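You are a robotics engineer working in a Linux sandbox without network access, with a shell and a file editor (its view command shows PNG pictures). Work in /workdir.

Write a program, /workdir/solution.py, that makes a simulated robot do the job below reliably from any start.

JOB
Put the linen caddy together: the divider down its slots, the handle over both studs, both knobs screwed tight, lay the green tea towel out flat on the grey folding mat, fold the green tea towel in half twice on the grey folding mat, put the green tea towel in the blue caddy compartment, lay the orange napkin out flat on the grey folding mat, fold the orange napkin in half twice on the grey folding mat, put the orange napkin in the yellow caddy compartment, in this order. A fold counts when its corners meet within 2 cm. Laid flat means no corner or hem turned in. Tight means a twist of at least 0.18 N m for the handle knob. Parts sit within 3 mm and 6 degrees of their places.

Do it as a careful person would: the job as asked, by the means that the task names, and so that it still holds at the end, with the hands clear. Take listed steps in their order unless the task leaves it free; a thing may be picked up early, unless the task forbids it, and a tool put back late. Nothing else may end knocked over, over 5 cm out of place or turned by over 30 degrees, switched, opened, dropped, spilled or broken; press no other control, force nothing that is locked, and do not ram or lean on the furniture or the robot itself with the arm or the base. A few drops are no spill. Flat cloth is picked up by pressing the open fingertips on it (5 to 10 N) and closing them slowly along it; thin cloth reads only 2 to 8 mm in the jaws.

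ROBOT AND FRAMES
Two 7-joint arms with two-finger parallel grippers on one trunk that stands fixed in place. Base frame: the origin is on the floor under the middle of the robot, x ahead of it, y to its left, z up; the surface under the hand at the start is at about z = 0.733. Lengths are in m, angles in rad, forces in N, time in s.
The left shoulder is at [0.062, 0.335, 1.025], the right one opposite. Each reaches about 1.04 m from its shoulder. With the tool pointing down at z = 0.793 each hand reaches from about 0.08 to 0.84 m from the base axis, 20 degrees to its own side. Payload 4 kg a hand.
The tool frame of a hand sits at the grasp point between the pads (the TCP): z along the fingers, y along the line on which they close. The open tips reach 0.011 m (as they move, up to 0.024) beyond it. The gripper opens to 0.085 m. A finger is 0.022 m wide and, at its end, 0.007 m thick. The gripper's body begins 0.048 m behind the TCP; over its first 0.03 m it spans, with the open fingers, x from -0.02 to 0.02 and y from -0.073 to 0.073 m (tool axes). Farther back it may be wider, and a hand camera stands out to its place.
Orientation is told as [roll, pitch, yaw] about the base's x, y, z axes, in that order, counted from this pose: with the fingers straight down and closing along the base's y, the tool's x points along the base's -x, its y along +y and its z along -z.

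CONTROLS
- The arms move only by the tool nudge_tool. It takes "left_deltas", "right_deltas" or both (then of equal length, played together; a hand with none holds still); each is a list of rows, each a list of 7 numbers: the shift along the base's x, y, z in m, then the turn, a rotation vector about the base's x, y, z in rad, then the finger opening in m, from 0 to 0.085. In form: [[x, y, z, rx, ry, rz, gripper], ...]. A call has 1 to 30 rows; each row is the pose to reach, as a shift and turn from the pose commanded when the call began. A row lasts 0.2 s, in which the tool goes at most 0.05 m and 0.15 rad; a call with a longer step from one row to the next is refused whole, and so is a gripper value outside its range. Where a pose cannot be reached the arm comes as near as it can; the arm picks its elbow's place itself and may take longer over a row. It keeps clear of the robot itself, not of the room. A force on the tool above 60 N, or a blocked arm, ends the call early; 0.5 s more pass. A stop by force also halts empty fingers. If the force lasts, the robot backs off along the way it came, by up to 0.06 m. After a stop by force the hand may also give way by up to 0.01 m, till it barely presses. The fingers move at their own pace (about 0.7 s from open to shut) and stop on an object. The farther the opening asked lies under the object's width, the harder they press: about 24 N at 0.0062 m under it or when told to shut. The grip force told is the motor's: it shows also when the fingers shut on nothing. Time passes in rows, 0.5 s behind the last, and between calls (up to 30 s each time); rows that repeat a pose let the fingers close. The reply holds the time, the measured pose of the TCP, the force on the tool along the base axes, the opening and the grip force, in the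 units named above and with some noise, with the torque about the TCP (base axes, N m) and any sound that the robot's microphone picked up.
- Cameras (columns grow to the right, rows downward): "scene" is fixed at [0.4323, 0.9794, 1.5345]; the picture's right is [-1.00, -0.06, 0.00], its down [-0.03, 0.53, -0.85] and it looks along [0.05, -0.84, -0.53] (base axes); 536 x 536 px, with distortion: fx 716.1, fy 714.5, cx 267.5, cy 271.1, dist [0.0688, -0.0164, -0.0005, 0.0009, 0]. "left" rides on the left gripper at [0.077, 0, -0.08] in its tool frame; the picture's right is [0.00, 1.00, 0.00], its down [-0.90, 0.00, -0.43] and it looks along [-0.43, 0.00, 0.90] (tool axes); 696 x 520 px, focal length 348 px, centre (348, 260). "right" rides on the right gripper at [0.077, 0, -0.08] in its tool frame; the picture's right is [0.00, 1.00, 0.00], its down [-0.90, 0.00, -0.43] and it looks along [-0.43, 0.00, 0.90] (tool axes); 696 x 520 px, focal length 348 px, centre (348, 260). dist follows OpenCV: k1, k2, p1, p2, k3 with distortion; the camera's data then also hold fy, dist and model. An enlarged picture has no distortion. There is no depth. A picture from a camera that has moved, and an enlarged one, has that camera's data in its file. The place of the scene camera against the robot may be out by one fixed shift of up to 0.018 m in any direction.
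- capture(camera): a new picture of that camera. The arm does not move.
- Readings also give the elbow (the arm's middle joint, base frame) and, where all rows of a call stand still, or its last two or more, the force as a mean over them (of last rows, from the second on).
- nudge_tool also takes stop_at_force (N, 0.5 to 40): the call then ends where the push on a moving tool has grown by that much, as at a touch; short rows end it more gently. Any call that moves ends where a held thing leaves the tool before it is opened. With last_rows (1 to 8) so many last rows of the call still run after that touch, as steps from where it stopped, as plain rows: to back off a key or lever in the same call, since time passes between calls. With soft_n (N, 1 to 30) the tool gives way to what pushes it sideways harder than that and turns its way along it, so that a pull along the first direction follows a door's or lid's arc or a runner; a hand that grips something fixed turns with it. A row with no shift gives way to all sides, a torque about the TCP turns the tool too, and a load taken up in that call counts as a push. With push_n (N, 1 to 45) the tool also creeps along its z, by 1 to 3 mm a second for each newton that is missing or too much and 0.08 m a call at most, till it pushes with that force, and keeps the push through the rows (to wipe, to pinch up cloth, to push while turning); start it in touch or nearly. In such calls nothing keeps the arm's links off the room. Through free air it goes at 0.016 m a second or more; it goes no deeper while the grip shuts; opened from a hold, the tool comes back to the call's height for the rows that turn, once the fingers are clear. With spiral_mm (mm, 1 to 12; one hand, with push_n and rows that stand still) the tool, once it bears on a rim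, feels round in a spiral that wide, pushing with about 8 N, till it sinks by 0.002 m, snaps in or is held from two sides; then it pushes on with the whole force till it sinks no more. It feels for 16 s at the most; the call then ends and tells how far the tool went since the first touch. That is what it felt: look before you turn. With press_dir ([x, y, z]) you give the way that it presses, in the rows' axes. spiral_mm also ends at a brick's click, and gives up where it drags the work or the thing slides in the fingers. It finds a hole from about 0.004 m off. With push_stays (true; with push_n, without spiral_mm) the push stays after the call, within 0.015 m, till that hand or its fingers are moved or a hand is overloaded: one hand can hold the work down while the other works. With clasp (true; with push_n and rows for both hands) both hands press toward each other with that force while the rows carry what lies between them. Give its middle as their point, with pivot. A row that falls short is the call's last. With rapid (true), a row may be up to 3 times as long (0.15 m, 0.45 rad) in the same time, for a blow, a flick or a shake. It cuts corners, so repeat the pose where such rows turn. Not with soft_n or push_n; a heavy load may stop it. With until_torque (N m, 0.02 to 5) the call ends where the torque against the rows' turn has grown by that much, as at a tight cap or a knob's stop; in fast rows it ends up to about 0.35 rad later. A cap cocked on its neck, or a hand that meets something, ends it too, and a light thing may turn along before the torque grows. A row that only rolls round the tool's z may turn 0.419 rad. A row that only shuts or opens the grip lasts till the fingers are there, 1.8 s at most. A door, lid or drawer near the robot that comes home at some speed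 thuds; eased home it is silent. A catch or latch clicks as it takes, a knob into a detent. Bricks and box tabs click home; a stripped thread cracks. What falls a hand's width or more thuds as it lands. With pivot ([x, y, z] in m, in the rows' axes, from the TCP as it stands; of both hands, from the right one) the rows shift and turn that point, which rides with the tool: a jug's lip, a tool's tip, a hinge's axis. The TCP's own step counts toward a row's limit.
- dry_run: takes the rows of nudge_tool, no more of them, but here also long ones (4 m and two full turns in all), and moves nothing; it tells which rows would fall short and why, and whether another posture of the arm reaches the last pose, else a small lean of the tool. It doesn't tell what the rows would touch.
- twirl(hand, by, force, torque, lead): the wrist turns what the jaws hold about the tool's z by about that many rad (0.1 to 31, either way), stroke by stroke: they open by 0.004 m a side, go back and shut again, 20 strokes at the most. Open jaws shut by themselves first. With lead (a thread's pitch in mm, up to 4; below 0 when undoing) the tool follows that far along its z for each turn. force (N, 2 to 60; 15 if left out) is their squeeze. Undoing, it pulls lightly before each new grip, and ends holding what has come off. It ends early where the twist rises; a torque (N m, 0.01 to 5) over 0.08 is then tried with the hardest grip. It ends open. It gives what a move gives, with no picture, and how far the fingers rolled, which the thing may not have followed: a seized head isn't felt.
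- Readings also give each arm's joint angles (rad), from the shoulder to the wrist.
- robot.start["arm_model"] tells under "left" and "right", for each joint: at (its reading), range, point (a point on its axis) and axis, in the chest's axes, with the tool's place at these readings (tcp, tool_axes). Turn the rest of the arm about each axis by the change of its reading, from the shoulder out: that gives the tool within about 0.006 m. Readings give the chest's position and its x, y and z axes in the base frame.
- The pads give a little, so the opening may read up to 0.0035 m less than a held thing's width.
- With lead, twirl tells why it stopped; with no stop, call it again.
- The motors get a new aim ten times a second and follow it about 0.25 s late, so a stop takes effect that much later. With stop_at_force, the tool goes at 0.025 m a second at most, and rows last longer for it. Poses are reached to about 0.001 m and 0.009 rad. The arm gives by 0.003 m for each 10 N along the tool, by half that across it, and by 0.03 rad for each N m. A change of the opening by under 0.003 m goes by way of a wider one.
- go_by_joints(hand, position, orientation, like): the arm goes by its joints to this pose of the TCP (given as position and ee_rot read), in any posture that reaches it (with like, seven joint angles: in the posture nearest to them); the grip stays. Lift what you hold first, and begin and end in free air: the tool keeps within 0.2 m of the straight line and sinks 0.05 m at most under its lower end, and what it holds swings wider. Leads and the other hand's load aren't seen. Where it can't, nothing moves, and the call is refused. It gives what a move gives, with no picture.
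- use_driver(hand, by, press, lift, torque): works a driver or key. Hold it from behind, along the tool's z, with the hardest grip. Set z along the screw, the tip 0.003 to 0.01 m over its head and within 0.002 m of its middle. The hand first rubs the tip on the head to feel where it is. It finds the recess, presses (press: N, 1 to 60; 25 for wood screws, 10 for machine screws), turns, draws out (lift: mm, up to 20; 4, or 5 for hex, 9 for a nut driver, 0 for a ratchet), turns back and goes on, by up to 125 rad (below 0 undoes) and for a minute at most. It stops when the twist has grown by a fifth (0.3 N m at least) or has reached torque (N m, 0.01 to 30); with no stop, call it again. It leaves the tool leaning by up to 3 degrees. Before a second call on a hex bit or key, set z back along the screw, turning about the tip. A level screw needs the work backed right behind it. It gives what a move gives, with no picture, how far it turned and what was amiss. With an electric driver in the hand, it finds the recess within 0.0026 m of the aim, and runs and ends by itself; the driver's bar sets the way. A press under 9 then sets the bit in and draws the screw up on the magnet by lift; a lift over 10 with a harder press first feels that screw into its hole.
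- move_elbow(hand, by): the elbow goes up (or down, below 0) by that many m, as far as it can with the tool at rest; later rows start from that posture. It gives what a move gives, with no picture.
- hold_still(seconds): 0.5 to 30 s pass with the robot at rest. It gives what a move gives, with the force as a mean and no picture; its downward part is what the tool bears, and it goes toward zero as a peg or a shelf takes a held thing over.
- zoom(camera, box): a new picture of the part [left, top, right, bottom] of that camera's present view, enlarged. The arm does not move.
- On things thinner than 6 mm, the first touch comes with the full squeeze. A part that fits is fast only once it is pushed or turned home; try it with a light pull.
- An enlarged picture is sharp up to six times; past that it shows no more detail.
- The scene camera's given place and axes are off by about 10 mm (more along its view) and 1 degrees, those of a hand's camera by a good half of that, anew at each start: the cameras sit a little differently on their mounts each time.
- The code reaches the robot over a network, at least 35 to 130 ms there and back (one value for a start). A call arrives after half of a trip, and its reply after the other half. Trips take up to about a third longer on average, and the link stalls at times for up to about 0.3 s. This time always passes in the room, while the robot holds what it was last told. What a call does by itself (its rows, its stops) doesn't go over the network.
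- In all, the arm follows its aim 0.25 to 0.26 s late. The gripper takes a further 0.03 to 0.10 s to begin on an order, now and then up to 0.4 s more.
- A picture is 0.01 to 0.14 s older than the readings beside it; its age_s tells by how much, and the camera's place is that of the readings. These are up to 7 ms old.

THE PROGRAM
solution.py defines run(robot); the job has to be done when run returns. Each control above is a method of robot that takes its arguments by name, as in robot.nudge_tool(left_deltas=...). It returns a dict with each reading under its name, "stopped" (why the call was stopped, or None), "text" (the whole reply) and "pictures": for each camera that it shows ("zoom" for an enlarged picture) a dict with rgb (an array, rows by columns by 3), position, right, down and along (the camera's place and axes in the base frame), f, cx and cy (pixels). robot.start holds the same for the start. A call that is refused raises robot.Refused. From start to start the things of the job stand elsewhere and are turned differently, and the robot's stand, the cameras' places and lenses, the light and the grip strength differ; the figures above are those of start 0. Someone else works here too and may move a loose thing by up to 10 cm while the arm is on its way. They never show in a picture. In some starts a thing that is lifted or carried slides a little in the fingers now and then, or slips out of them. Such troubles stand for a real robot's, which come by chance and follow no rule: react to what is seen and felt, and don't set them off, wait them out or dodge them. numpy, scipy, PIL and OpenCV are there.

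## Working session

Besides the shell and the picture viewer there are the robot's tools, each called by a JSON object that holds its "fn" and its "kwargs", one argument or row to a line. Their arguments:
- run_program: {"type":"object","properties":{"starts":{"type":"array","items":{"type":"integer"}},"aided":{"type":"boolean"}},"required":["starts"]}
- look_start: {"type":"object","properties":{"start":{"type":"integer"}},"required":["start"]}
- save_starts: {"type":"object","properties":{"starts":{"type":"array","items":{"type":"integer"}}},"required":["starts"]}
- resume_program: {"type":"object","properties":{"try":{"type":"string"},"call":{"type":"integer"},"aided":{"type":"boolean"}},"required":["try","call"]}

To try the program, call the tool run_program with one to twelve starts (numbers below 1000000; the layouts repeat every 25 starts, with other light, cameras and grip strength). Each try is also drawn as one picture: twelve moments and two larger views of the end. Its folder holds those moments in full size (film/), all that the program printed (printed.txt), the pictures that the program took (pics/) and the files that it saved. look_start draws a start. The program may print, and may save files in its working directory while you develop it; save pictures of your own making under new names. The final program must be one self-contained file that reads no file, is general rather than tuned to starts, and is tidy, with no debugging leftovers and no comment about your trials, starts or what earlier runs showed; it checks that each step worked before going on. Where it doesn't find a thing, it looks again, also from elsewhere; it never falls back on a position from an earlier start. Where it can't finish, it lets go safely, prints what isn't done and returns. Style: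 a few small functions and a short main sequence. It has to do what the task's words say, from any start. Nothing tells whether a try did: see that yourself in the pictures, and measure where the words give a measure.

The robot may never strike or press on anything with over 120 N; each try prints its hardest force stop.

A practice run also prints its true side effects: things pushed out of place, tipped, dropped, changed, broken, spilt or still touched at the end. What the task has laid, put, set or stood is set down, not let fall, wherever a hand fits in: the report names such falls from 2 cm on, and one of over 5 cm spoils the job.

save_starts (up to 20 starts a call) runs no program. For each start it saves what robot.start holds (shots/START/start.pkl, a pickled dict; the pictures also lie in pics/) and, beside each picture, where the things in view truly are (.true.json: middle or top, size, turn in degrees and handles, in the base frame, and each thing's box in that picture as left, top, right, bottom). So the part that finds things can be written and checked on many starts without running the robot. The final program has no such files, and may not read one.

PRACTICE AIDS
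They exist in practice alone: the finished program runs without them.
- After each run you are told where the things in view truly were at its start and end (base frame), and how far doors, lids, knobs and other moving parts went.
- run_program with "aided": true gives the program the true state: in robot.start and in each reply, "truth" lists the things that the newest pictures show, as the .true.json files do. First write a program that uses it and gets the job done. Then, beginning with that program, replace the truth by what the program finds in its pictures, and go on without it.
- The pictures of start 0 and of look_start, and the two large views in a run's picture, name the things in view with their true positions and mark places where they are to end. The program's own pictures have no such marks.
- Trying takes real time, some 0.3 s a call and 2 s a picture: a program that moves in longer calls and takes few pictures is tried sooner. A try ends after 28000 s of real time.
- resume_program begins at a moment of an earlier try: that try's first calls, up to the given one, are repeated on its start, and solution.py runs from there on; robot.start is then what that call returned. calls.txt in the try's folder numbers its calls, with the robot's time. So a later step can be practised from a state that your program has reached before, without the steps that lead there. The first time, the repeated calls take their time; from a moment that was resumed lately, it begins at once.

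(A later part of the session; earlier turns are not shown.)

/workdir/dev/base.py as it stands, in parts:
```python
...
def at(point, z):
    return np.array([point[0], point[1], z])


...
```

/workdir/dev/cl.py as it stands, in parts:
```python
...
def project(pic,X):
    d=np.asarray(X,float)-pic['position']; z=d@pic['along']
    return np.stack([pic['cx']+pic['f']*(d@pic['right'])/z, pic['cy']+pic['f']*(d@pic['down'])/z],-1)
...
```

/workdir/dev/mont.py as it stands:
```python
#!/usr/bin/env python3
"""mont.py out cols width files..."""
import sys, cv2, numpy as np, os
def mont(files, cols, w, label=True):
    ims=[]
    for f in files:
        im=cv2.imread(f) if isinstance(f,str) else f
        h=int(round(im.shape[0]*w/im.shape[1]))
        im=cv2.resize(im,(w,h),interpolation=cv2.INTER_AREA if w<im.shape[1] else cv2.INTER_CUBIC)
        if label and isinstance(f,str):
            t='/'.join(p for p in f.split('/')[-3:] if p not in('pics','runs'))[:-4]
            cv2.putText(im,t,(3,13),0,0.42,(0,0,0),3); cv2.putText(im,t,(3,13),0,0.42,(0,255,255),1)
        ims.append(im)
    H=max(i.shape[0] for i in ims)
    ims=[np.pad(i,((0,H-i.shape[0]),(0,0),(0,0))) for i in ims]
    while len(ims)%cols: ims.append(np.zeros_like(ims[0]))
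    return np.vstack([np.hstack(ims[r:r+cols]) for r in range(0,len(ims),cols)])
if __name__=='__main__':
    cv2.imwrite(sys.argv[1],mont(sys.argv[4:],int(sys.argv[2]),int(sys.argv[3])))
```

{"fn": "run_program", "kwargs": {
  "starts": [1,7,9,11,13,18],
  "aided": true
}}

```text
start 1: the program ran to its end; ended at 37 s after 23 calls; force stops 0; side effects: none; picture: runs/027_start1/film.png
truly, at the start (base frame, m): caddy divider middle [0.493, -0.099, 0.761], turned -91.0 degrees; caddy handle middle [0.757, -0.306, 0.741], turned -20.0 degrees; handle knob middle [0.566, -0.368, 0.744], turned -116.0 degrees; handle knob middle [0.688, -0.186, 0.744], turned 131.0 degrees; green tea towel middle [0.49, 0.169, 0.748], its own corners [[0.483, 0.249, 0.731], [0.438, 0.199, 0.742], [0.561, 0.04, 0.734], [0.613, 0.137, 0.731]], 28% lying open; grey folding mat top [0.65, -0.185, 0.733], turned -90.0 degrees; blue caddy compartment top [0.528, -0.545, 0.736], turned -90.0 degrees; orange napkin middle [0.811, 0.151, 0.746], its own corners [[0.842, 0.183, 0.731], [0.9, 0.12, 0.731], [0.824, 0.076, 0.731], [0.718, 0.268, 0.731]], 35% lying open; yellow caddy compartment top [0.771, -0.545, 0.736], turned -90.0 degrees; fountain tower middle [0.59, 0.378, 0.797], turned -90.0 degrees; linen caddy middle [0.64, -0.545, 0.805], turned -90.0 degrees; small tier middle [0.475, 0.393, 0.743], turned -90.0 degrees
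truly, at the end (base frame, m): caddy divider middle [0.493, -0.099, 0.761], turned -91.0 degrees; caddy handle middle [0.757, -0.306, 0.741], turned -20.0 degrees; handle knob middle [0.566, -0.368, 0.744], turned -116.0 degrees; handle knob middle [0.688, -0.186, 0.744], turned 131.0 degrees; green tea towel middle [0.49, 0.169, 0.748], its own corners [[0.483, 0.249, 0.731], [0.438, 0.199, 0.742], [0.561, 0.04, 0.734], [0.613, 0.137, 0.731]], 28% lying open; grey folding mat top [0.65, -0.185, 0.733], turned -90.0 degrees; blue caddy compartment top [0.528, -0.545, 0.736], turned -90.0 degrees; orange napkin middle [0.811, 0.151, 0.746], its own corners [[0.842, 0.183, 0.731], [0.9, 0.12, 0.731], [0.824, 0.076, 0.731], [0.718, 0.268, 0.731]], 35% lying open; yellow caddy compartment top [0.771, -0.545, 0.736], turned -90.0 degrees; linen caddy middle [0.64, -0.545, 0.805], turned -90.0 degrees; fountain tower middle [0.59, 0.378, 0.797], turned -90.0 degrees; small tier middle [0.475, 0.393, 0.743], turned -90.0 degrees; fountain crown middle [0.45, 0.498, 0.742], turned -90.0 degrees; fountain auger middle [0.685, 0.397, 0.819], turned -90.0 degrees; medium tier middle [0.575, 0.483, 0.743], turned -90.0 degrees

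start 7: the program ran to its end; ended at 30 s after 22 calls; force stops 0; side effects: none; picture: runs/027_start7/film.png
truly, at the start (base frame, m): caddy divider middle [0.564, -0.271, 0.761], turned -97.0 degrees; caddy handle middle [0.43, -0.231, 0.741], turned -79.0 degrees; handle knob middle [0.334, -0.358, 0.744], turned -124.0 degrees; handle knob middle [0.668, -0.239, 0.744], turned 10.0 degrees; green tea towel middle [0.318, 0.119, 0.748], its own corners [[0.287, 0.209, 0.731], [0.264, 0.139, 0.733], [0.431, 0.073, 0.731], [0.446, 0.096, 0.734]], 25% lying open; grey folding mat top [0.5, -0.185, 0.733], turned -90.0 degrees; blue caddy compartment top [0.378, -0.545, 0.736], turned -90.0 degrees; orange napkin middle [0.617, 0.185, 0.747], its own corners [[0.651, 0.216, 0.73], [0.685, 0.138, 0.741], [0.636, 0.082, 0.736], [0.532, 0.273, 0.73]], 26% lying open; yellow caddy compartment top [0.621, -0.545, 0.736], turned -90.0 degrees; linen caddy middle [0.49, -0.545, 0.805], turned -90.0 degrees; fountain tower middle [0.44, 0.378, 0.797], turned -90.0 degrees
truly, at the end (base frame, m): caddy divider middle [0.564, -0.271, 0.761], turned -97.0 degrees; caddy handle middle [0.43, -0.231, 0.741], turned -79.0 degrees; handle knob middle [0.334, -0.358, 0.744], turned -124.0 degrees; handle knob middle [0.668, -0.239, 0.744], turned 10.0 degrees; green tea towel middle [0.318, 0.119, 0.748], its own corners [[0.287, 0.209, 0.731], [0.264, 0.139, 0.733], [0.431, 0.073, 0.731], [0.446, 0.096, 0.734]], 25% lying open; grey folding mat top [0.5, -0.185, 0.733], turned -90.0 degrees; blue caddy compartment top [0.378, -0.545, 0.736], turned -90.0 degrees; orange napkin middle [0.617, 0.185, 0.747], its own corners [[0.651, 0.216, 0.73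], [0.685, 0.138, 0.741], [0.636, 0.082, 0.736], [0.532, 0.273, 0.73]], 26% lying open; yellow caddy compartment top [0.621, -0.545, 0.736], turned -90.0 degrees; linen caddy middle [0.49, -0.545, 0.805], turned -90.0 degrees; fountain tower middle [0.44, 0.378, 0.797], turned -90.0 degrees; fountain auger middle [0.535, 0.397, 0.819], turned -90.0 degrees; small tier middle [0.325, 0.393, 0.743], turned -90.0 degrees; medium tier middle [0.425, 0.483, 0.743], turned -90.0 degrees; peg stand middle [0.535, 0.397, 0.741], turned -90.0 degrees; fountain crown middle [0.3, 0.498, 0.742], turned -90.0 degrees

start 9: the program ran to its end; ended at 30 s after 22 calls; force stops 0; side effects: none; picture: runs/027_start9/film.png
truly, at the start (base frame, m): caddy divider middle [0.718, -0.275, 0.761], turned 72.0 degrees; caddy handle middle [0.589, -0.363, 0.741], turned -67.0 degrees; handle knob middle [0.374, -0.434, 0.744], turned -52.0 degrees; handle knob middle [0.489, -0.448, 0.744], turned -150.0 degrees; green tea towel middle [0.375, 0.083, 0.747], its own corners [[0.39, 0.169, 0.731], [0.328, 0.125, 0.741], [0.415, -0.046, 0.731], [0.496, 0.02, 0.731]], 27% lying open; grey folding mat top [0.55, -0.285, 0.733], turned -90.0 degrees; blue caddy compartment top [0.428, -0.645, 0.736], turned -90.0 degrees; orange napkin middle [0.705, 0.073, 0.749], its own corners [[0.728, 0.104, 0.731], [0.787, 0.076, 0.76], [0.766, 0.039, 0.745], [0.589, 0.104, 0.731]], 27% lying open; yellow caddy compartment top [0.671, -0.645, 0.736], turned -90.0 degrees; linen caddy middle [0.54, -0.645, 0.805], turned -90.0 degrees; fountain tower middle [0.49, 0.278, 0.797], turned -90.0 degrees; small tier middle [0.375, 0.293, 0.743], turned -90.0 degrees
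truly, at the end (base frame, m): caddy divider middle [0.718, -0.275, 0.761], turned 72.0 degrees; caddy handle middle [0.589, -0.363, 0.741], turned -67.0 degrees; handle knob middle [0.374, -0.434, 0.744], turned -52.0 degrees; handle knob middle [0.489, -0.448, 0.744], turned -150.0 degrees; green tea towel middle [0.375, 0.083, 0.747], its own corners [[0.39, 0.169, 0.731], [0.328, 0.125, 0.741], [0.415, -0.046, 0.731], [0.496, 0.02, 0.731]], 27% lying open; grey folding mat top [0.55, -0.285, 0.733], turned -90.0 degrees; blue caddy compartment top [0.428, -0.645, 0.736], turned -90.0 degrees; orange napkin middle [0.705, 0.073, 0.749], its own corners [[0.728, 0.104, 0.731], [0.787, 0.076, 0.76], [0.766, 0.039, 0.745], [0.589, 0.104, 0.731]], 27% lying open; yellow caddy compartment top [0.671, -0.645, 0.736], turned -90.0 degrees; linen caddy middle [0.54, -0.645, 0.805], turned -90.0 degrees; fountain tower middle [0.49, 0.278, 0.797], turned -90.0 degrees; small tier middle [0.375, 0.293, 0.743], turned -90.0 degrees; fountain auger middle [0.585, 0.297, 0.819], turned -90.0 degrees; fountain crown middle [0.35, 0.398, 0.742], turned -90.0 degrees; medium tier middle [0.475, 0.383, 0.743], turned -90.0 degrees; tier spacer middle [0.34, 0.492, 0.738], turned -90.0 degrees

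start 11: the program ran to its end; ended at 32 s after 22 calls; force stops 0; side effects: none; picture: runs/027_start11/film.png
truly, at the start (base frame, m): caddy divider middle [0.327, -0.205, 0.761], turned 87.0 degrees; caddy handle middle [0.584, -0.222, 0.741], turned 6.0 degrees; handle knob middle [0.362, -0.456, 0.744], turned 138.0 degrees; handle knob middle [0.505, -0.376, 0.744], turned 36.0 degrees; green tea towel middle [0.294, 0.027, 0.747], its own corners [[0.287, 0.116, 0.731], [0.251, 0.057, 0.733], [0.389, -0.057, 0.734], [0.313, 0.005, 0.781]], 26% lying open; grey folding mat top [0.5, -0.285, 0.733], turned -90.0 degrees; blue caddy compartment top [0.378, -0.645, 0.736], turned -90.0 degrees; orange napkin middle [0.58, 0.085, 0.746], its own corners [[0.623, 0.095, 0.732], [0.668, 0.046, 0.734], [0.582, -0.029, 0.731], [0.518, 0.2, 0.732]], 31% lying open; yellow caddy compartment top [0.621, -0.645, 0.736], turned -90.0 degrees; linen caddy middle [0.49, -0.645, 0.805], turned -90.0 degrees; fountain tower middle [0.44, 0.278, 0.797], turned -90.0 degrees; fountain auger middle [0.535, 0.297, 0.819], turned -90.0 degrees; small tier middle [0.325, 0.293, 0.743], turned -90.0 degrees
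truly, at the end (base frame, m): caddy divider middle [0.327, -0.205, 0.761], turned 87.0 degrees; caddy handle middle [0.584, -0.222, 0.741], turned 6.0 degrees; handle knob middle [0.362, -0.456, 0.744], turned 138.0 degrees; handle knob middle [0.505, -0.376, 0.744], turned 36.0 degrees; green tea towel middle [0.294, 0.027, 0.747], its own corners [[0.287, 0.116, 0.731], [0.251, 0.057, 0.733], [0.389, -0.057, 0.734], [0.313, 0.005, 0.781]], 26% lying open; grey folding mat top [0.5, -0.285, 0.733], turned -90.0 degrees; blue caddy compartment top [0.378, -0.645, 0.736], turned -90.0 degrees; orange napkin middle [0.58, 0.085, 0.746], its own corners [[0.623, 0.095, 0.732], [0.668, 0.046, 0.734], [0.582, -0.029, 0.731], [0.518, 0.2, 0.732]], 31% lying open; yellow caddy compartment top [0.621, -0.645, 0.736], turned -90.0 degrees; linen caddy middle [0.49, -0.645, 0.805], turned -90.0 degrees; fountain tower middle [0.44, 0.278, 0.797], turned -90.0 degrees; fountain auger middle [0.535, 0.297, 0.819], turned -90.0 degrees; small tier middle [0.325, 0.293, 0.743], turned -90.0 degrees; medium tier middle [0.425, 0.383, 0.743], turned -90.0 degrees; fountain crown middle [0.3, 0.398, 0.742], turned -90.0 degrees; peg stand middle [0.535, 0.297, 0.741], turned -90.0 degrees

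start 13: the program ran to its end; ended at 37 s after 23 calls; force stops 0; side effects: none; picture: runs/027_start13/film.png
truly, at the start (base frame, m): caddy divider middle [0.807, -0.251, 0.761], turned 108.0 degrees; caddy handle middle [0.673, -0.198, 0.741], turned -82.0 degrees; handle knob middle [0.495, -0.312, 0.744], turned 7.0 degrees; handle knob middle [0.539, -0.108, 0.744], turned -45.0 degrees; green tea towel middle [0.46, 0.109, 0.749], its own corners [[0.414, 0.198, 0.731], [0.39, 0.12, 0.735], [0.566, 0.042, 0.734], [0.525, 0.144, 0.746]], 26% lying open; grey folding mat top [0.6, -0.185, 0.733], turned -90.0 degrees; blue caddy compartment top [0.479, -0.545, 0.736], turned -90.0 degrees; orange napkin middle [0.727, 0.17, 0.747], its own corners [[0.776, 0.181, 0.731], [0.76, 0.088, 0.766], [0.756, 0.096, 0.74], [0.664, 0.256, 0.731]], 25% lying open; yellow caddy compartment top [0.722, -0.545, 0.736], turned -90.0 degrees; fountain tower middle [0.54, 0.378, 0.797], turned -90.0 degrees; fountain auger middle [0.635, 0.398, 0.819], turned -90.0 degrees; linen caddy middle [0.59, -0.545, 0.805], turned -90.0 degrees; small tier middle [0.425, 0.393, 0.743], turned -90.0 degrees; peg stand middle [0.635, 0.398, 0.741], turned -90.0 degrees
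truly, at the end (base frame, m): caddy divider middle [0.807, -0.251, 0.761], turned 108.0 degrees; caddy handle middle [0.673, -0.198, 0.741], turned -82.0 degrees; handle knob middle [0.495, -0.312, 0.744], turned 7.0 degrees; handle knob middle [0.539, -0.108, 0.744], turned -45.0 degrees; green tea towel middle [0.46, 0.109, 0.749], its own corners [[0.414, 0.198, 0.731], [0.39, 0.12, 0.735], [0.566, 0.042, 0.734], [0.525, 0.144, 0.746]], 26% lying open; grey folding mat top [0.6, -0.185, 0.733], turned -90.0 degrees; blue caddy compartment top [0.479, -0.545, 0.736], turned -90.0 degrees; orange napkin middle [0.727, 0.17, 0.747], its own corners [[0.776, 0.181, 0.731], [0.76, 0.088, 0.766], [0.756, 0.096, 0.74], [0.664, 0.256, 0.731]], 25% lying open; yellow caddy compartment top [0.722, -0.545, 0.736], turned -90.0 degrees; linen caddy middle [0.59, -0.545, 0.805], turned -90.0 degrees; fountain tower middle [0.54, 0.378, 0.797], turned -90.0 degrees; small tier middle [0.425, 0.393, 0.743], turned -90.0 degrees; fountain auger middle [0.635, 0.398, 0.819], turned -90.0 degrees; fountain crown middle [0.4, 0.498, 0.742], turned -90.0 degrees; medium tier middle [0.525, 0.483, 0.743], turned -90.0 degrees

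start 18: the program ran to its end; ended at 30 s after 22 calls; force stops 0; side effects: none; picture: runs/027_start18/film.png
truly, at the start (base frame, m): caddy divider middle [0.667, -0.311, 0.761], turned 86.0 degrees; caddy handle middle [0.563, -0.224, 0.741], turned -112.0 degrees; handle knob middle [0.515, -0.396, 0.744], turned 141.0 degrees; handle knob middle [0.457, -0.306, 0.744], turned 106.0 degrees; green tea towel middle [0.394, 0.093, 0.746], its own corners [[0.374, 0.182, 0.731], [0.339, 0.116, 0.732], [0.481, 0.004, 0.731], [0.53, 0.047, 0.731]], 29% lying open; grey folding mat top [0.55, -0.235, 0.733], turned -90.0 degrees; blue caddy compartment top [0.428, -0.595, 0.736], turned -90.0 degrees; orange napkin middle [0.637, 0.137, 0.749], its own corners [[0.676, 0.165, 0.73], [0.726, 0.102, 0.731], [0.64, 0.072, 0.731], [0.557, 0.252, 0.731]], 31% lying open; yellow caddy compartment top [0.671, -0.595, 0.736], turned -90.0 degrees; linen caddy middle [0.54, -0.595, 0.805], turned -90.0 degrees; fountain tower middle [0.49, 0.328, 0.797], turned -90.0 degrees; small tier middle [0.375, 0.343, 0.743], turned -90.0 degrees; fountain auger middle [0.585, 0.347, 0.819], turned -90.0 degrees
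truly, at the end (base frame, m): caddy divider middle [0.667, -0.311, 0.761], turned 86.0 degrees; caddy handle middle [0.563, -0.224, 0.741], turned -112.0 degrees; handle knob middle [0.515, -0.396, 0.744], turned 141.0 degrees; handle knob middle [0.457, -0.306, 0.744], turned 106.0 degrees; green tea towel middle [0.394, 0.093, 0.746], its own corners [[0.374, 0.182, 0.731], [0.339, 0.116, 0.732], [0.481, 0.004, 0.731], [0.53, 0.047, 0.731]], 29% lying open; grey folding mat top [0.55, -0.235, 0.733], turned -90.0 degrees; blue caddy compartment top [0.428, -0.595, 0.736], turned -90.0 degrees; orange napkin middle [0.637, 0.137, 0.749], its own corners [[0.676, 0.165, 0.73], [0.726, 0.102, 0.731], [0.64, 0.072, 0.731], [0.557, 0.252, 0.731]], 31% lying open; yellow caddy compartment top [0.671, -0.595, 0.736], turned -90.0 degrees; linen caddy middle [0.54, -0.595, 0.805], turned -90.0 degrees; fountain tower middle [0.49, 0.328, 0.797], turned -90.0 degrees; small tier middle [0.375, 0.343, 0.743], turned -90.0 degrees; fountain auger middle [0.585, 0.347, 0.819], turned -90.0 degrees; fountain crown middle [0.35, 0.448, 0.742], turned -90.0 degrees; medium tier middle [0.475, 0.433, 0.743], turned -90.0 degrees; peg stand middle [0.585, 0.347, 0.741], turned -90.0 degrees
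```

```bash
cd /workdir; ls runs/027_start1/pics | head -40 | tr '\n' ' '; f=""; for s in 1 7 9; do f="$f $(ls runs/027_start$s/pics/*right.png | sed -n '2p;7p;10p;11p')"; done; dev/mont.py view/a.png 4 450 $f
```

```text
000_left.json 000_left.png 000_right.json 000_right.png 000_scene.json 000_scene.png 004_left.json 004_left.png 006_right.json 006_right.png 009_right.json 009_right.png 011_right.json 011_right.png 014_right.json 014_right.png 016_right.json 016_right.png 018_right.json 018_right.png 021_right.json 021_right.png 023_right.json 023_right.png 026_right.json 026_right.png 028_right.json 028_right.png 
```

View /workdir/view/a.png

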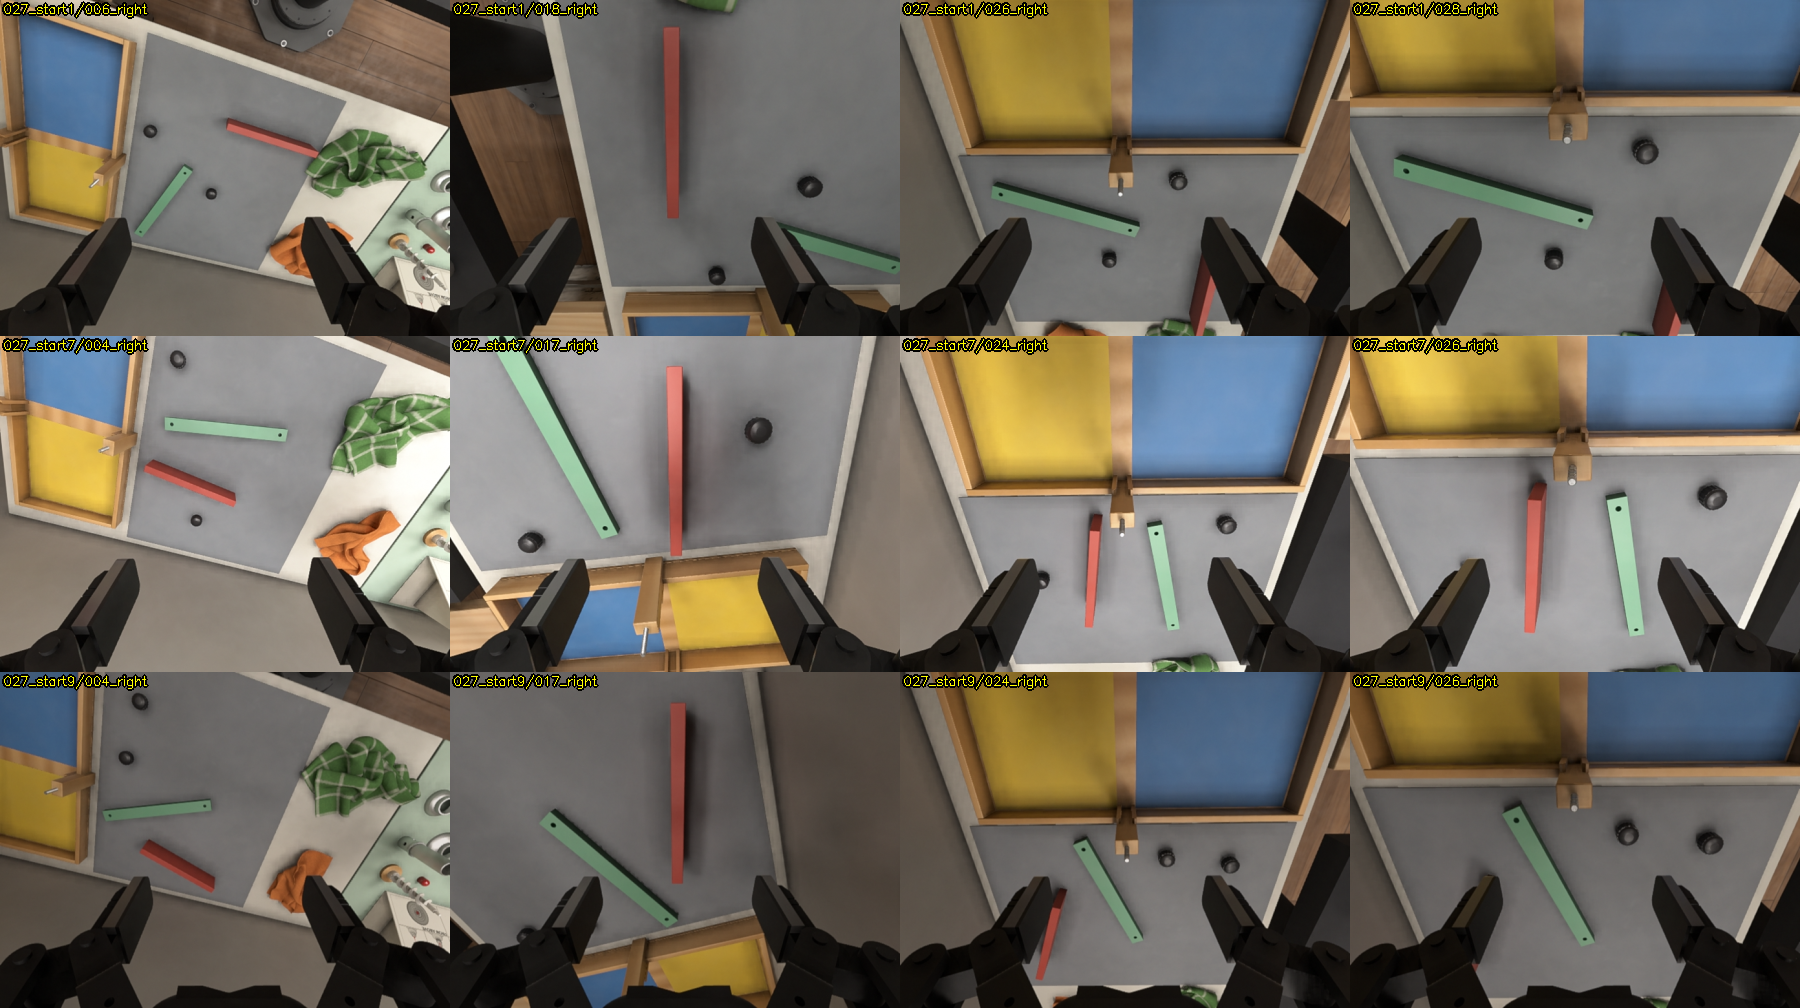

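```bash
cd /workdir; cat > dev/t_col.py <<'E'
import sys,pickle,json,glob; sys.path.insert(0,'dev')
from cl import *
import collections
res=collections.defaultdict(list)
def add(pic,T):
    hsv=cv2.cvtColor(cv2.GaussianBlur(pic['rgb'],(0,0),1),cv2.COLOR_RGB2HSV).astype(float); hsv[...,0]=(hsv[...,0]+10)%180-10
    def samp(n,P,sel=None):
        uv=project(pic,np.array(P)).astype(int); ok=(uv[:,0]>0)&(uv[:,0]<696)&(uv[:,1]>0)&(uv[:,1]<310)
        if ok.mean()<0.5: return
        v=hsv[uv[ok,1],uv[ok,0]]; c=pic['rgb'][uv[ok,1],uv[ok,0]].astype(float)
        if sel: k=v[:,1]>sel; v=v[k]; c=c[k]
        if len(v)>2: c=np.median(c,0); res[n].append([*np.median(v,0),100*c[0]/c[1],100*c[2]/c[1]])
    rnd=lambda r:np.c_[np.random.uniform(-r,r,(60,2)),np.zeros(60)]
    for t in T:
        n=t['name']; c=np.array(t.get('centre',t.get('top')))
        if 'towel' in n or 'napkin' in n: samp(n,c+rnd(0.05),70)
        elif 'compartment' in n: samp(n,c+rnd(0.04))
        elif 'mat' in n: samp(n,c+rnd(0.15)); samp('table',c+[0,0.245,0]+rnd(0.01)*[20,1,1]); samp('mint',c+[-0.1,0.53,0]+rnd(0.01)*[10,0.5,1])
        elif n=='caddy divider': samp(n,c+rnd(0.003),70)
        elif n=='caddy handle': samp(n,c+[0,0,0.008]+rnd(0.004),40)
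        elif n=='linen caddy': samp('wood',at(c+[0.02,0,0],0.736)+rnd(0.003)*[1,20,1])
for s in range(25):
    st=pickle.load(open(f'shots/{s}/start.pkl','rb'))
    for h in ('left','right'):
        j=json.load(open(f'shots/{s}/pics/000_{h}.true.json'))
        if isinstance(j,dict): j=j[[k for k in j if isinstance(j[k],list)][0]]
        add({k:np.array(v) for k,v in st['pictures'][h].items()},j)
for f in glob.glob('runs/027*/shots.pkl'):
    for tag,h,p,po,T in pickle.load(open(f,'rb')):
        p={k:np.array(v) for k,v in p.items()}; p['rgb']=cv2.imdecode(p['rgb'],1); add(p,T.values())
for n,v in res.items(): print(n[:14].ljust(14),len(v),*[f"{k}{np.percentile(np.array(v)[:,i],[3,20,50,80,97]).round().astype(int).tolist()}" for i,k in enumerate(['H','S','V','r','b'])])
E
python dev/t_col.py
```

```text
caddy handle   66 H[56, 60, 65, 68, 74] S[51, 55, 64, 71, 78] V[112, 132, 160, 188, 213] r[68, 72, 75, 78, 82] b[73, 77, 79, 82, 85]
green tea towe 33 H[45, 46, 49, 51, 53] S[107, 109, 114, 117, 122] V[78, 86, 101, 119, 137] r[67, 70, 72, 75, 79] b[53, 54, 56, 58, 61]
grey folding m 80 H[0, 15, 30, 91, 113] S[2, 3, 7, 21, 26] V[99, 107, 126, 144, 168] r[94, 98, 100, 103, 107] b[93, 96, 99, 100, 104]
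table          39 H[15, 19, 27, 43, 76] S[13, 28, 41, 55, 89] V[119, 140, 173, 204, 252] r[72, 94, 101, 105, 109] b[60, 80, 89, 92, 99]
mint           35 H[33, 40, 50, 57, 65] S[25, 28, 32, 38, 45] V[130, 155, 184, 204, 228] r[87, 90, 93, 95, 99] b[82, 85, 88, 89, 93]
caddy divider  50 H[2, 3, 3, 4, 4] S[129, 146, 158, 167, 173] V[77, 94, 124, 155, 194] r[180, 203, 223, 236, 250] b[78, 82, 85, 87, 93]
blue caddy com 51 H[104, 105, 106, 106, 107] S[102, 110, 115, 124, 137] V[118, 135, 154, 176, 196] r[65, 69, 71, 73, 76] b[126, 128, 131, 134, 141]
wood           52 H[15, 15, 16, 16, 17] S[106, 117, 127, 136, 143] V[141, 159, 172, 201, 221] r[123, 128, 130, 134, 139] b[60, 62, 65, 70, 72]
yellow caddy c 31 H[21, 22, 22, 23, 24] S[162, 170, 174, 182, 184] V[145, 166, 191, 210, 229] r[115, 120, 121, 124, 126] b[34, 36, 38, 40, 42]
orange napkin  5 H[11, 11, 11, 11, 12] S[179, 179, 184, 187, 192] V[140, 148, 158, 187, 189] r[173, 181, 189, 191, 192] b[47, 48, 50, 52, 55]
```

```bash
cd /workdir; mkdir -p src; cat > src/a_rig.py <<'E'
"""Puts the linen caddy together, then lays out, folds and stows the tea towel and the napkin."""
import cv2
import numpy as np
from scipy.optimize import least_squares
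from scipy.spatial.transform import Rotation

LEFT, RIGHT = HANDS = "left", "right"
OTHER = {LEFT: RIGHT, RIGHT: LEFT}
SIDE = {LEFT: 1, RIGHT: -1}
SHOULDER = {h: np.array([0.06, 0.33 * SIDE[h], 1.025]) for h in HANDS}
CAMERA_OUT = {LEFT: 1.5 * np.pi, RIGHT: 0.5 * np.pi}  # the yaws that turn each camera away from the other hand
WRIST_NEAREST, WRIST_FARTHEST, WRIST_TO_TCP = 0.27, 0.722, 0.31
FINGERS_DOWN = np.diag([-1.0, 1.0, -1.0])
OPEN, TIP = 0.085, 0.023
AHEAD, ASIDE, UP = np.eye(3)
MAT_Z, TRAVEL_Z = 0.733, 0.94


class Failed(Exception):
    """A step that did not work."""


def unit(v):
    return np.asarray(v, float) / (np.linalg.norm(v) + 1e-12)


def heading(v):
    return np.arctan2(v[1], v[0])


def toward(angle):
    return np.array([np.cos(angle), np.sin(angle), 0.0])


def at(point, z=0.0):
    return np.array([point[0], point[1], z])


def apart(a, b):
    """The level distance between points."""
    return np.linalg.norm(np.asarray(a)[..., :2] - np.asarray(b)[..., :2], axis=-1)


def retry(times, step, *args):
    for left in reversed(range(times)):
        try:
            return step(*args)
        except Failed as trouble:
            if not left:
                raise
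            print(f"Trying again: {trouble}.")


# ---------------------------------------------------------------- moving

def pose(point, yaw, lean=(0, 0)):
    """x, y, z, the yaw, and the angles by which the fingers point off the vertical toward x and y."""
    return np.array([*point[:3], yaw, lean[0], lean[1]], float)


def shifted(p, by):
    return np.r_[p[:3] + by, p[3:]]


def level(p, z):
    return shifted(p, UP * (z - p[2]))


def axes_of(p):
    return (Rotation.from_rotvec([p[5], -p[4], 0]) * Rotation.from_rotvec([0, 0, p[3]])).as_matrix() @ FINGERS_DOWN


def reaching(hand, point, yaw, lean=(0, 0), way=None, offset=(0, 0, 0)):
    """The pose that has the point at this offset in the tool frame and leans no more than the arm's reach asks."""
    way = unit((point[:3] - SHOULDER[hand])[:2] if way is None else way[:2])
    for more in [*sorted(np.arange(-1.2, 1.2, 0.02), key=abs), 0]:
        p = pose(point, yaw, np.asarray(lean)[:2] + more * way)
        axes = axes_of(p)
        p = shifted(p, -axes @ offset)
        if WRIST_NEAREST < np.linalg.norm(p[:3] - WRIST_TO_TCP * axes[:, 2] - SHOULDER[hand]) < WRIST_FARTHEST:
            break
    return p


def wrist_yaw(hand, point, yaw, prefer=np.pi, period=np.pi):
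    """Of the yaws a period apart, the one that the wrist allows there and that is nearest the preferred one."""
    low = heading(point[:2] - SHOULDER[hand][:2]) + 0.3
    options = np.arange(low + (yaw - low) % period, low + 2 * np.pi - 0.6, period)
    return options[np.argmin(np.abs(options - prefer))] if len(options) else low


class Rig:
    """The robot with its newest readings and its cameras' corrections, moved by absolute poses."""

    def __init__(self, robot):
        self.robot, self.last = robot, robot.start
        self.grip = dict.fromkeys(HANDS, OPEN)
        self.shut = dict.fromkeys(HANDS, 0.0)
        self.mount = dict.fromkeys(HANDS, np.zeros(6))
        self.gains = dict.fromkeys(HANDS, np.ones(3))

    def call(self, name, **args):
        try:
            self.last = getattr(self.robot, name)(**args)
        except self.robot.Refused as refusal:
            raise Failed(f"the robot refused a move ({refusal})") from refusal
        return self.last

    def read(self, hand, what):
        return np.array(self.last[f"{hand}_{what}"])

    def pose(self, hand):
        point = self.read(hand, "position")
        turn = Rotation.from_euler("xyz", self.read(hand, "ee_rot"))
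        fingers = turn.apply(-UP)
        lean = unit(fingers[:2]) * np.arccos(np.clip(-fingers[2], -1, 1))
        yaw = (Rotation.from_rotvec([-lean[1], lean[0], 0]) * turn).as_rotvec()[2]
        about = heading(point - SHOULDER[hand]) + np.pi - SIDE[hand] * self.read(hand, "joint angles")[6]
        return pose(point, yaw + 2 * np.pi * np.round((about - yaw) / (2 * np.pi)), lean)

    def move(self, paths, grip=None, speed=0.22, **options):
        """Takes each hand through its poses, the hands in step. True if nothing stopped it."""
        paths = {h: np.vstack([self.pose(h), p]) for h, p in paths.items()}
        steps = np.array([np.diff(p, axis=0) for p in paths.values()])
        turns = np.abs(steps[..., 3]) + np.linalg.norm(steps[..., 4:], axis=-1)
        rows = np.maximum(np.linalg.norm(steps[..., :3], axis=-1) / (0.2 * speed), turns / 0.14).max(axis=0)
        knots = np.r_[0, np.cumsum(rows + 1e-6)]
        times = np.linspace(0, knots[-1], int(np.ceil(knots[-1])) + 1)
        paths = {h: np.column_stack([np.interp(times, knots, c) for c in p.T]) for h, p in paths.items()}
        if grip is not None:
            self.grip.update(dict.fromkeys(paths, grip))
        for first in range(0, len(times) - 1, 30):
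            deltas = {f"{h}_deltas": [self.row(p[first], q, self.grip[h]) for q in p[first + 1:first + 31]]
                      for h, p in paths.items()}
            if self.call("nudge_tool", **deltas, **options)["stopped"]:
                return False
        return True

    @staticmethod
    def row(start, end, opening):
        turn = Rotation.from_matrix(axes_of(end) @ axes_of(start).T).as_rotvec()
        return [float(v) for v in (*(end - start)[:3], *turn, opening)]

    def go(self, paths, grip=None, speed=0.22):
        if not self.move(paths, grip, speed):
            raise Failed(f"a move was cut short ({self.last['stopped']})")

    def travel(self, targets, grip=None, clear=TRAVEL_Z):
        """Up to a clear height, across, and down."""
        def over(hand, p):
            return reaching(hand, at(p, max(p[2], clear)), p[3], p[4:])
        self.go({h: [over(h, self.pose(h)), over(h, p), p] for h, p in targets.items()}, grip)

    def settle(self, hand, target):
        for _ in range(3):
            error = self.pose(hand) - target
            if np.linalg.norm(error[:3]) < 0.0005 and np.abs(error[3:]).max() < 0.004:
                return
            self.go({hand: target})

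    def lower(self, hand, z, force):
        """Straight down till the hand bears on something; the height at which it ends."""
        self.move({hand: level(self.pose(hand), z)}, stop_at_force=force)
        return self.pose(hand)[2]

    def fingers(self, hands, opening):
        self.grip.update(dict.fromkeys(hands, opening))
        self.call("nudge_tool", **{f"{h}_deltas": [[0.0] * 6 + [float(opening)]] for h in hands})

    def width(self, hand):
        return self.read(hand, "opening") - self.shut[hand]

    def park(self, hand):
        rest = pose([0.4, 0.3, 1.1] if hand == LEFT else [0.4, -0.56, 1.05], self.pose(hand)[3])
        rest[3] = np.clip(rest[3], 0.4, 5.2)
        if apart(self.pose(hand), rest) > 0.02:
            self.travel({hand: rest})

    def view(self, hand):
        return View(self.robot.capture(camera=hand)["pictures"][hand], self.mount[hand], self.gains[hand])

    def look(self, hand, point, height, yaw, slant=0.23):
        """A picture from this height over the point; with no slant, from straight above it."""
        yaw = wrist_yaw(hand, point, yaw, period=2 * np.pi)
        self.travel({hand: reaching(hand, point, yaw, offset=(0.077 - slant * height, 0, height - 0.08))}, OPEN)
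        return self.view(hand)
E
cat > src/b_see.py <<'E'


# ---------------------------------------------------------------- seeing

# Hue from and to (a full circle is 180), and the least saturation.
COLOURS = {"red": (-8, 7, 95), "orange": (7, 15, 140), "yellow": (19, 29, 130), "green": (36, 58, 70),
           "mint": (59, 85, 38), "blue": (97, 115, 65)}


def disc(radius):
    return cv2.getStructuringElement(cv2.MORPH_ELLIPSE, (2 * radius + 1,) * 2)


def opened(mask, radius):
    return cv2.morphologyEx(mask.astype(np.uint8), cv2.MORPH_OPEN, disc(radius)) > 0


def closed(mask, radius):
    return cv2.morphologyEx(mask.astype(np.uint8), cv2.MORPH_CLOSE, disc(radius)) > 0


def coloured(rgb, colour):
    low, high, saturation = COLOURS[colour]
    hsv = cv2.cvtColor(rgb, cv2.COLOR_RGB2HSV)
    return ((hsv[..., 0] / 2 - low) % 180 <= high - low) & (hsv[..., 1] * 255 > saturation) & (hsv[..., 2] > 18)


class View:
    """A hand camera's picture, with its colour cast and its place on the mount put right."""

    def __init__(self, picture, mount, gains):
        self.picture = picture
        self.rgb = cv2.GaussianBlur((picture["rgb"] * gains).astype(np.float32), (0, 0), 0.8)
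        self.f, self.centre = picture["f"], np.array([picture["cx"], picture["cy"]]) - 0.5
        self.remount(mount)

    def remount(self, mount):
        axes = np.array([self.picture[k] for k in ("right", "down", "along")])
        self.eye = self.picture["position"] + mount[:3] @ axes
        self.axes = Rotation.from_rotvec(mount[3:]).as_matrix() @ axes
        return self

    def pixels(self, points):
        local = (points - self.eye) @ self.axes.T
        return self.centre + self.f * local[..., :2] / np.maximum(local[..., 2:], 1e-3)

    def rays(self, pixels):
        return np.insert((pixels - self.centre) / self.f, 2, 1, axis=-1) @ self.axes

    def unhidden(self):
        """Where the picture is not taken up by the hand's own fingers."""
        dark = self.rgb.max(axis=2) < 0.45 * np.median(self.rgb.max(axis=2)[:300])
        dark[:300] = False
        labels = cv2.connectedComponents(closed(dark, 4).astype(np.uint8))[1]
        fingers = np.isin(labels, labels[-1][dark[-1]])
        return cv2.dilate(fingers.astype(np.uint8), disc(5)) == 0


class Plan:
    """A view redrawn from above for the level of its middle: rows run along x, columns along y."""

    def __init__(self, view, middle, half, step=0.001):
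        self.step, self.corner = step, middle - [half, half, 0]
        cells = np.moveaxis(np.indices((int(2 * half / step) + 1,) * 2), 0, -1)
        pixels = view.pixels(self.points(cells)).astype(np.float32)
        self.rgb = cv2.remap(view.rgb, pixels, None, cv2.INTER_LINEAR)
        self.seen = cv2.remap(view.unhidden().astype(np.float32), pixels, None, cv2.INTER_LINEAR) > 0.99

    def points(self, cells):
        return self.corner + np.insert(np.asarray(cells) * self.step, 2, 0, axis=-1)

    def cells(self, points):
        cells = np.rint((points - self.corner)[..., :2] / self.step).astype(int)
        return tuple(np.moveaxis(np.clip(cells, 0, len(self.seen) - 1), -1, 0))

    def outlines(self, mask):
        """The outlines of a mask's patches, the largest first."""
        found = cv2.findContours(mask.astype(np.uint8), cv2.RETR_EXTERNAL, cv2.CHAIN_APPROX_NONE)[0]
        return [self.points(c[:, 0, ::-1]) for c in sorted(found, key=cv2.contourArea, reverse=True) if len(c) > 20]


class Box:
    """The smallest rectangle round level points: its middle, length, width and the way along its length."""

    def __init__(self, points):
        (x, y), size, degrees = cv2.minAreaRect(np.float32(points[:, :2] * 1000))
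        self.middle = np.array([x / 1000, y / 1000, points[0, 2]])
        self.width, self.length = np.sort(size) / 1000
        self.along = toward(np.radians(degrees + 90 * (size[1] > size[0])))


def spot(view, near, radius, within):
    """The middle of the round spot near a point that stands out most from an even surround, or None."""
    step = radius / 10
    plan = Plan(view, near, within + 2 * radius, step)
    reach = np.hypot(*np.indices((41, 41)) - 20)
    core, ring = (np.float32(k / k.sum()) for k in (reach <= 10, (reach > 14) & (reach <= 19)))
    around = cv2.filter2D(plan.rgb, -1, ring)

    def spread(kernel):
        squares = cv2.filter2D(plan.rgb ** 2, -1, kernel) - 2 * around * cv2.filter2D(plan.rgb, -1, kernel)
        return np.sqrt(np.abs(squares + around ** 2).sum(axis=2))
    score = (spread(core) - 2 * spread(ring))[20:-20, 20:-20]
    row, column = np.unravel_index(score.argmax(), score.shape)
    window = np.s_[row:row + 41, column:column + 41]
    if score.max() < 12 or not plan.seen[window].all():
        return None
    contrast = np.linalg.norm(plan.rgb[window] - np.median(plan.rgb[window][ring > 0], axis=0), axis=2)
    outlines = plan.outlines((contrast > 0.55 * np.median(contrast[core > 0])) & (reach < 16))
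    return Box(outlines[0]).middle + [row * step, column * step, 0] if outlines else None


def fit_mount(views, sightings, marks):
    """The shift and turn of a camera on its mount that make its sightings (view, mark, pixel) of marks agree."""
    def misses(guess):
        places = np.c_[guess[6:].reshape(-1, 2), marks[:, 2]]
        seen = [views[v].remount(guess[:6]).pixels(places[m]) - pixel for v, m, pixel in sightings]
        return np.r_[np.ravel(seen), guess[:3] / 0.02, guess[3:6] / 0.04]
    fit = least_squares(misses, np.r_[np.zeros(6), marks[:, :2].ravel()], loss="soft_l1", f_scale=0.5, x_scale=0.001)
    return fit.x[:6], np.percentile(np.abs(fit.fun), 80)
E
cat > dev/t_cal.py <<'E'
import pickle,glob
for f in ('a_rig','b_see'): exec(open(f'src/{f}.py').read())
np.set_printoptions(precision=1,suppress=True,linewidth=200)
for f in sorted(glob.glob('runs/027*/shots.pkl')):
    S=pickle.load(open(f,'rb'))
    for s in S: s[2]['rgb']=cv2.imdecode(s[2]['rgb'],1)
    T=S[-1][4]; h=T['caddy handle']; d=toward(np.radians(h['yaw']))
    marks=np.array([at(h['centre'],0.749)+d*0.117,at(h['centre'],0.749)-d*0.117,at(T['handle knob0']['centre'],0.7445),at(T['handle knob1']['centre'],0.7445)]); rad=[0.0045,0.0045,0.016,0.016]
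    V=[View(s[2],np.zeros(6),np.ones(3)) for s in S if s[1]=='right']
    sg=[]
    for i,v in enumerate(V):
        for m in range(4):
            p=spot(v,marks[m],rad[m],0.015)
            if p is not None and apart(p,v.eye)<0.8*(v.eye[2]-p[2]): sg.append((i,m,v.pixels(p)))
    print(f)
    for sel,name in ((lambda i,m:True,'all'),(lambda i,m:1<=i<=4,'cal'),(lambda i,m:m<2,'holes')):
        ss=[s for s in sg if sel(*s[:2])]
        mt,e=fit_mount(V,ss,marks)
        for v in V: v.remount(mt)
        c=at(T['linen caddy']['centre'],0.87)+[0.02,0.117,0]; p=spot(V[-1],c,0.004,0.006)
        err=[[],[],[],[]]
        for i,m,px in sg:
            r=V[i].rays(px); q=V[i].eye+r*(marks[m,2]-V[i].eye[2])/r[2]; err[m].append((q-marks[m])[:2]*1000)
        print(' ',name,len(ss),mt*1000,round(e,2),'sd',np.array([np.std(k,0).max() for k in err if k]),'stud',None if p is None else (p-c)[:2]*1000)
E
python dev/t_cal.py
```

```text
runs/027_start1/shots.pkl
  all 15 [ 5.2  0.3  3.3 -4.3  0.7 -4.3] 0.55 sd [0.4 0.5 1.1 0.7] stud None
  cal 8 [ 3.1  2.4 -0.6 -6.6 -5.5 -0.9] 0.19 sd [1.7 1.  1.2 0.6] stud None
  holes 6 [ 3.8 -0.9  2.3 -1.8 -3.2 -6.1] 0.11 sd [0.  0.1 1.4 1.3] stud None
runs/027_start11/shots.pkl
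  all 21 [ 0.5  3.9 -2.8 -6.1 -0.4 -3.3] 0.61 sd [0.2 0.8 0.8 1.5] stud [2.  3.5]
  cal 11 [ 1.9  4.6 -3.4 -7.8  0.7  3.3] 0.55 sd [0.8 1.2 0.8 1.3] stud [1.3 3.6]
  holes 10 [ 1.7  1.9 -2.7 -2.3  3.1 -8.1] 0.15 sd [0.1 0.2 1.3 1.7] stud [1.2 2.2]
runs/027_start13/shots.pkl
  all 17 [-6.4  8.1 -1.1 -2.   4.6 -2.8] 0.51 sd [0.4 0.7 1.1 0.8] stud None
  cal 8 [-7.1  9.3  3.5 -6.7  1.4  0.3] 0.46 sd [1.7 0.2 1.6 1.7] stud None
  holes 9 [-6.6  7.3 -1.6 -0.9  3.5 -2.6] 0.2 sd [0.2 0.3 1.3 1.1] stud None
runs/027_start18/shots.pkl
  all 24 [ 5.7 -4.9 -2.9  9.1  9.2  5.4] 0.67 sd [0.6 0.3 1.1 0.8] stud None
  cal 12 [ 4.3 -4.2  3.3  3.6  5.8  3.6] 0.39 sd [1.2 0.9 2.4 2.3] stud None
  holes 10 [ 4.4 -6.4 -2.6 12.   5.7  3.8] 0.17 sd [0.1 0.1 1.6 1.3] stud None
runs/027_start7/shots.pkl
  all 21 [  0.9  -1.4   2.6 -11.3  -0.3  -6.7] 0.28 sd [0.2 0.2 0.9 0.4] stud None
  cal 9 [ -0.2  -1.4   1.9 -10.6  -4.7  -0.7] 0.2 sd [0.8 0.4 0.8 1. ] stud None
  holes 12 [  0.9  -1.5   2.9 -11.3   0.1  -7.6] 0.2 sd [0.2 0.2 1.  0.3] stud None
runs/027_start9/shots.pkl
  all 25 [ -0.1   5.1 -11.4  -0.    4.9  -4.1] 0.59 sd [0.6 1.  0.6 1. ] stud None
  cal 12 [-1.3  5.5 -6.5 -3.5 -0.4  1.1] 0.31 sd [1.1 1.9 1.5 2. ] stud None
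  holes 11 [ -0.6   2.7 -11.2   4.5   4.5  -8. ] 0.23 sd [0.2 0.3 1.2 1.5] stud None
```

```bash
cd /workdir; cat >> dev/t_cal.py <<'E'
    row=[]
    c0=at(T['linen caddy']['centre'],0)+[0.02,0,0]
    for v,q in ((V[-1],c0+[0,0.117,0.85]),(V[-1],c0+[0,0.117,0.88]),(V[-2],c0+[0,0.117,0.88]),(V[-3],c0+[0,-0.117,0.88])):
        im=np.uint8(Plan(v,q,0.025,0.0002).rgb); cv2.drawMarker(im,(125,125),(255,0,255),0,8); row.append(im)
    ims=globals().setdefault('ims',[]); ims.append(np.vstack(row))
cv2.imwrite('view/a.png',np.hstack(ims)[...,::-1])
E
python dev/t_cal.py >/dev/null
```

```text
(no output)
```

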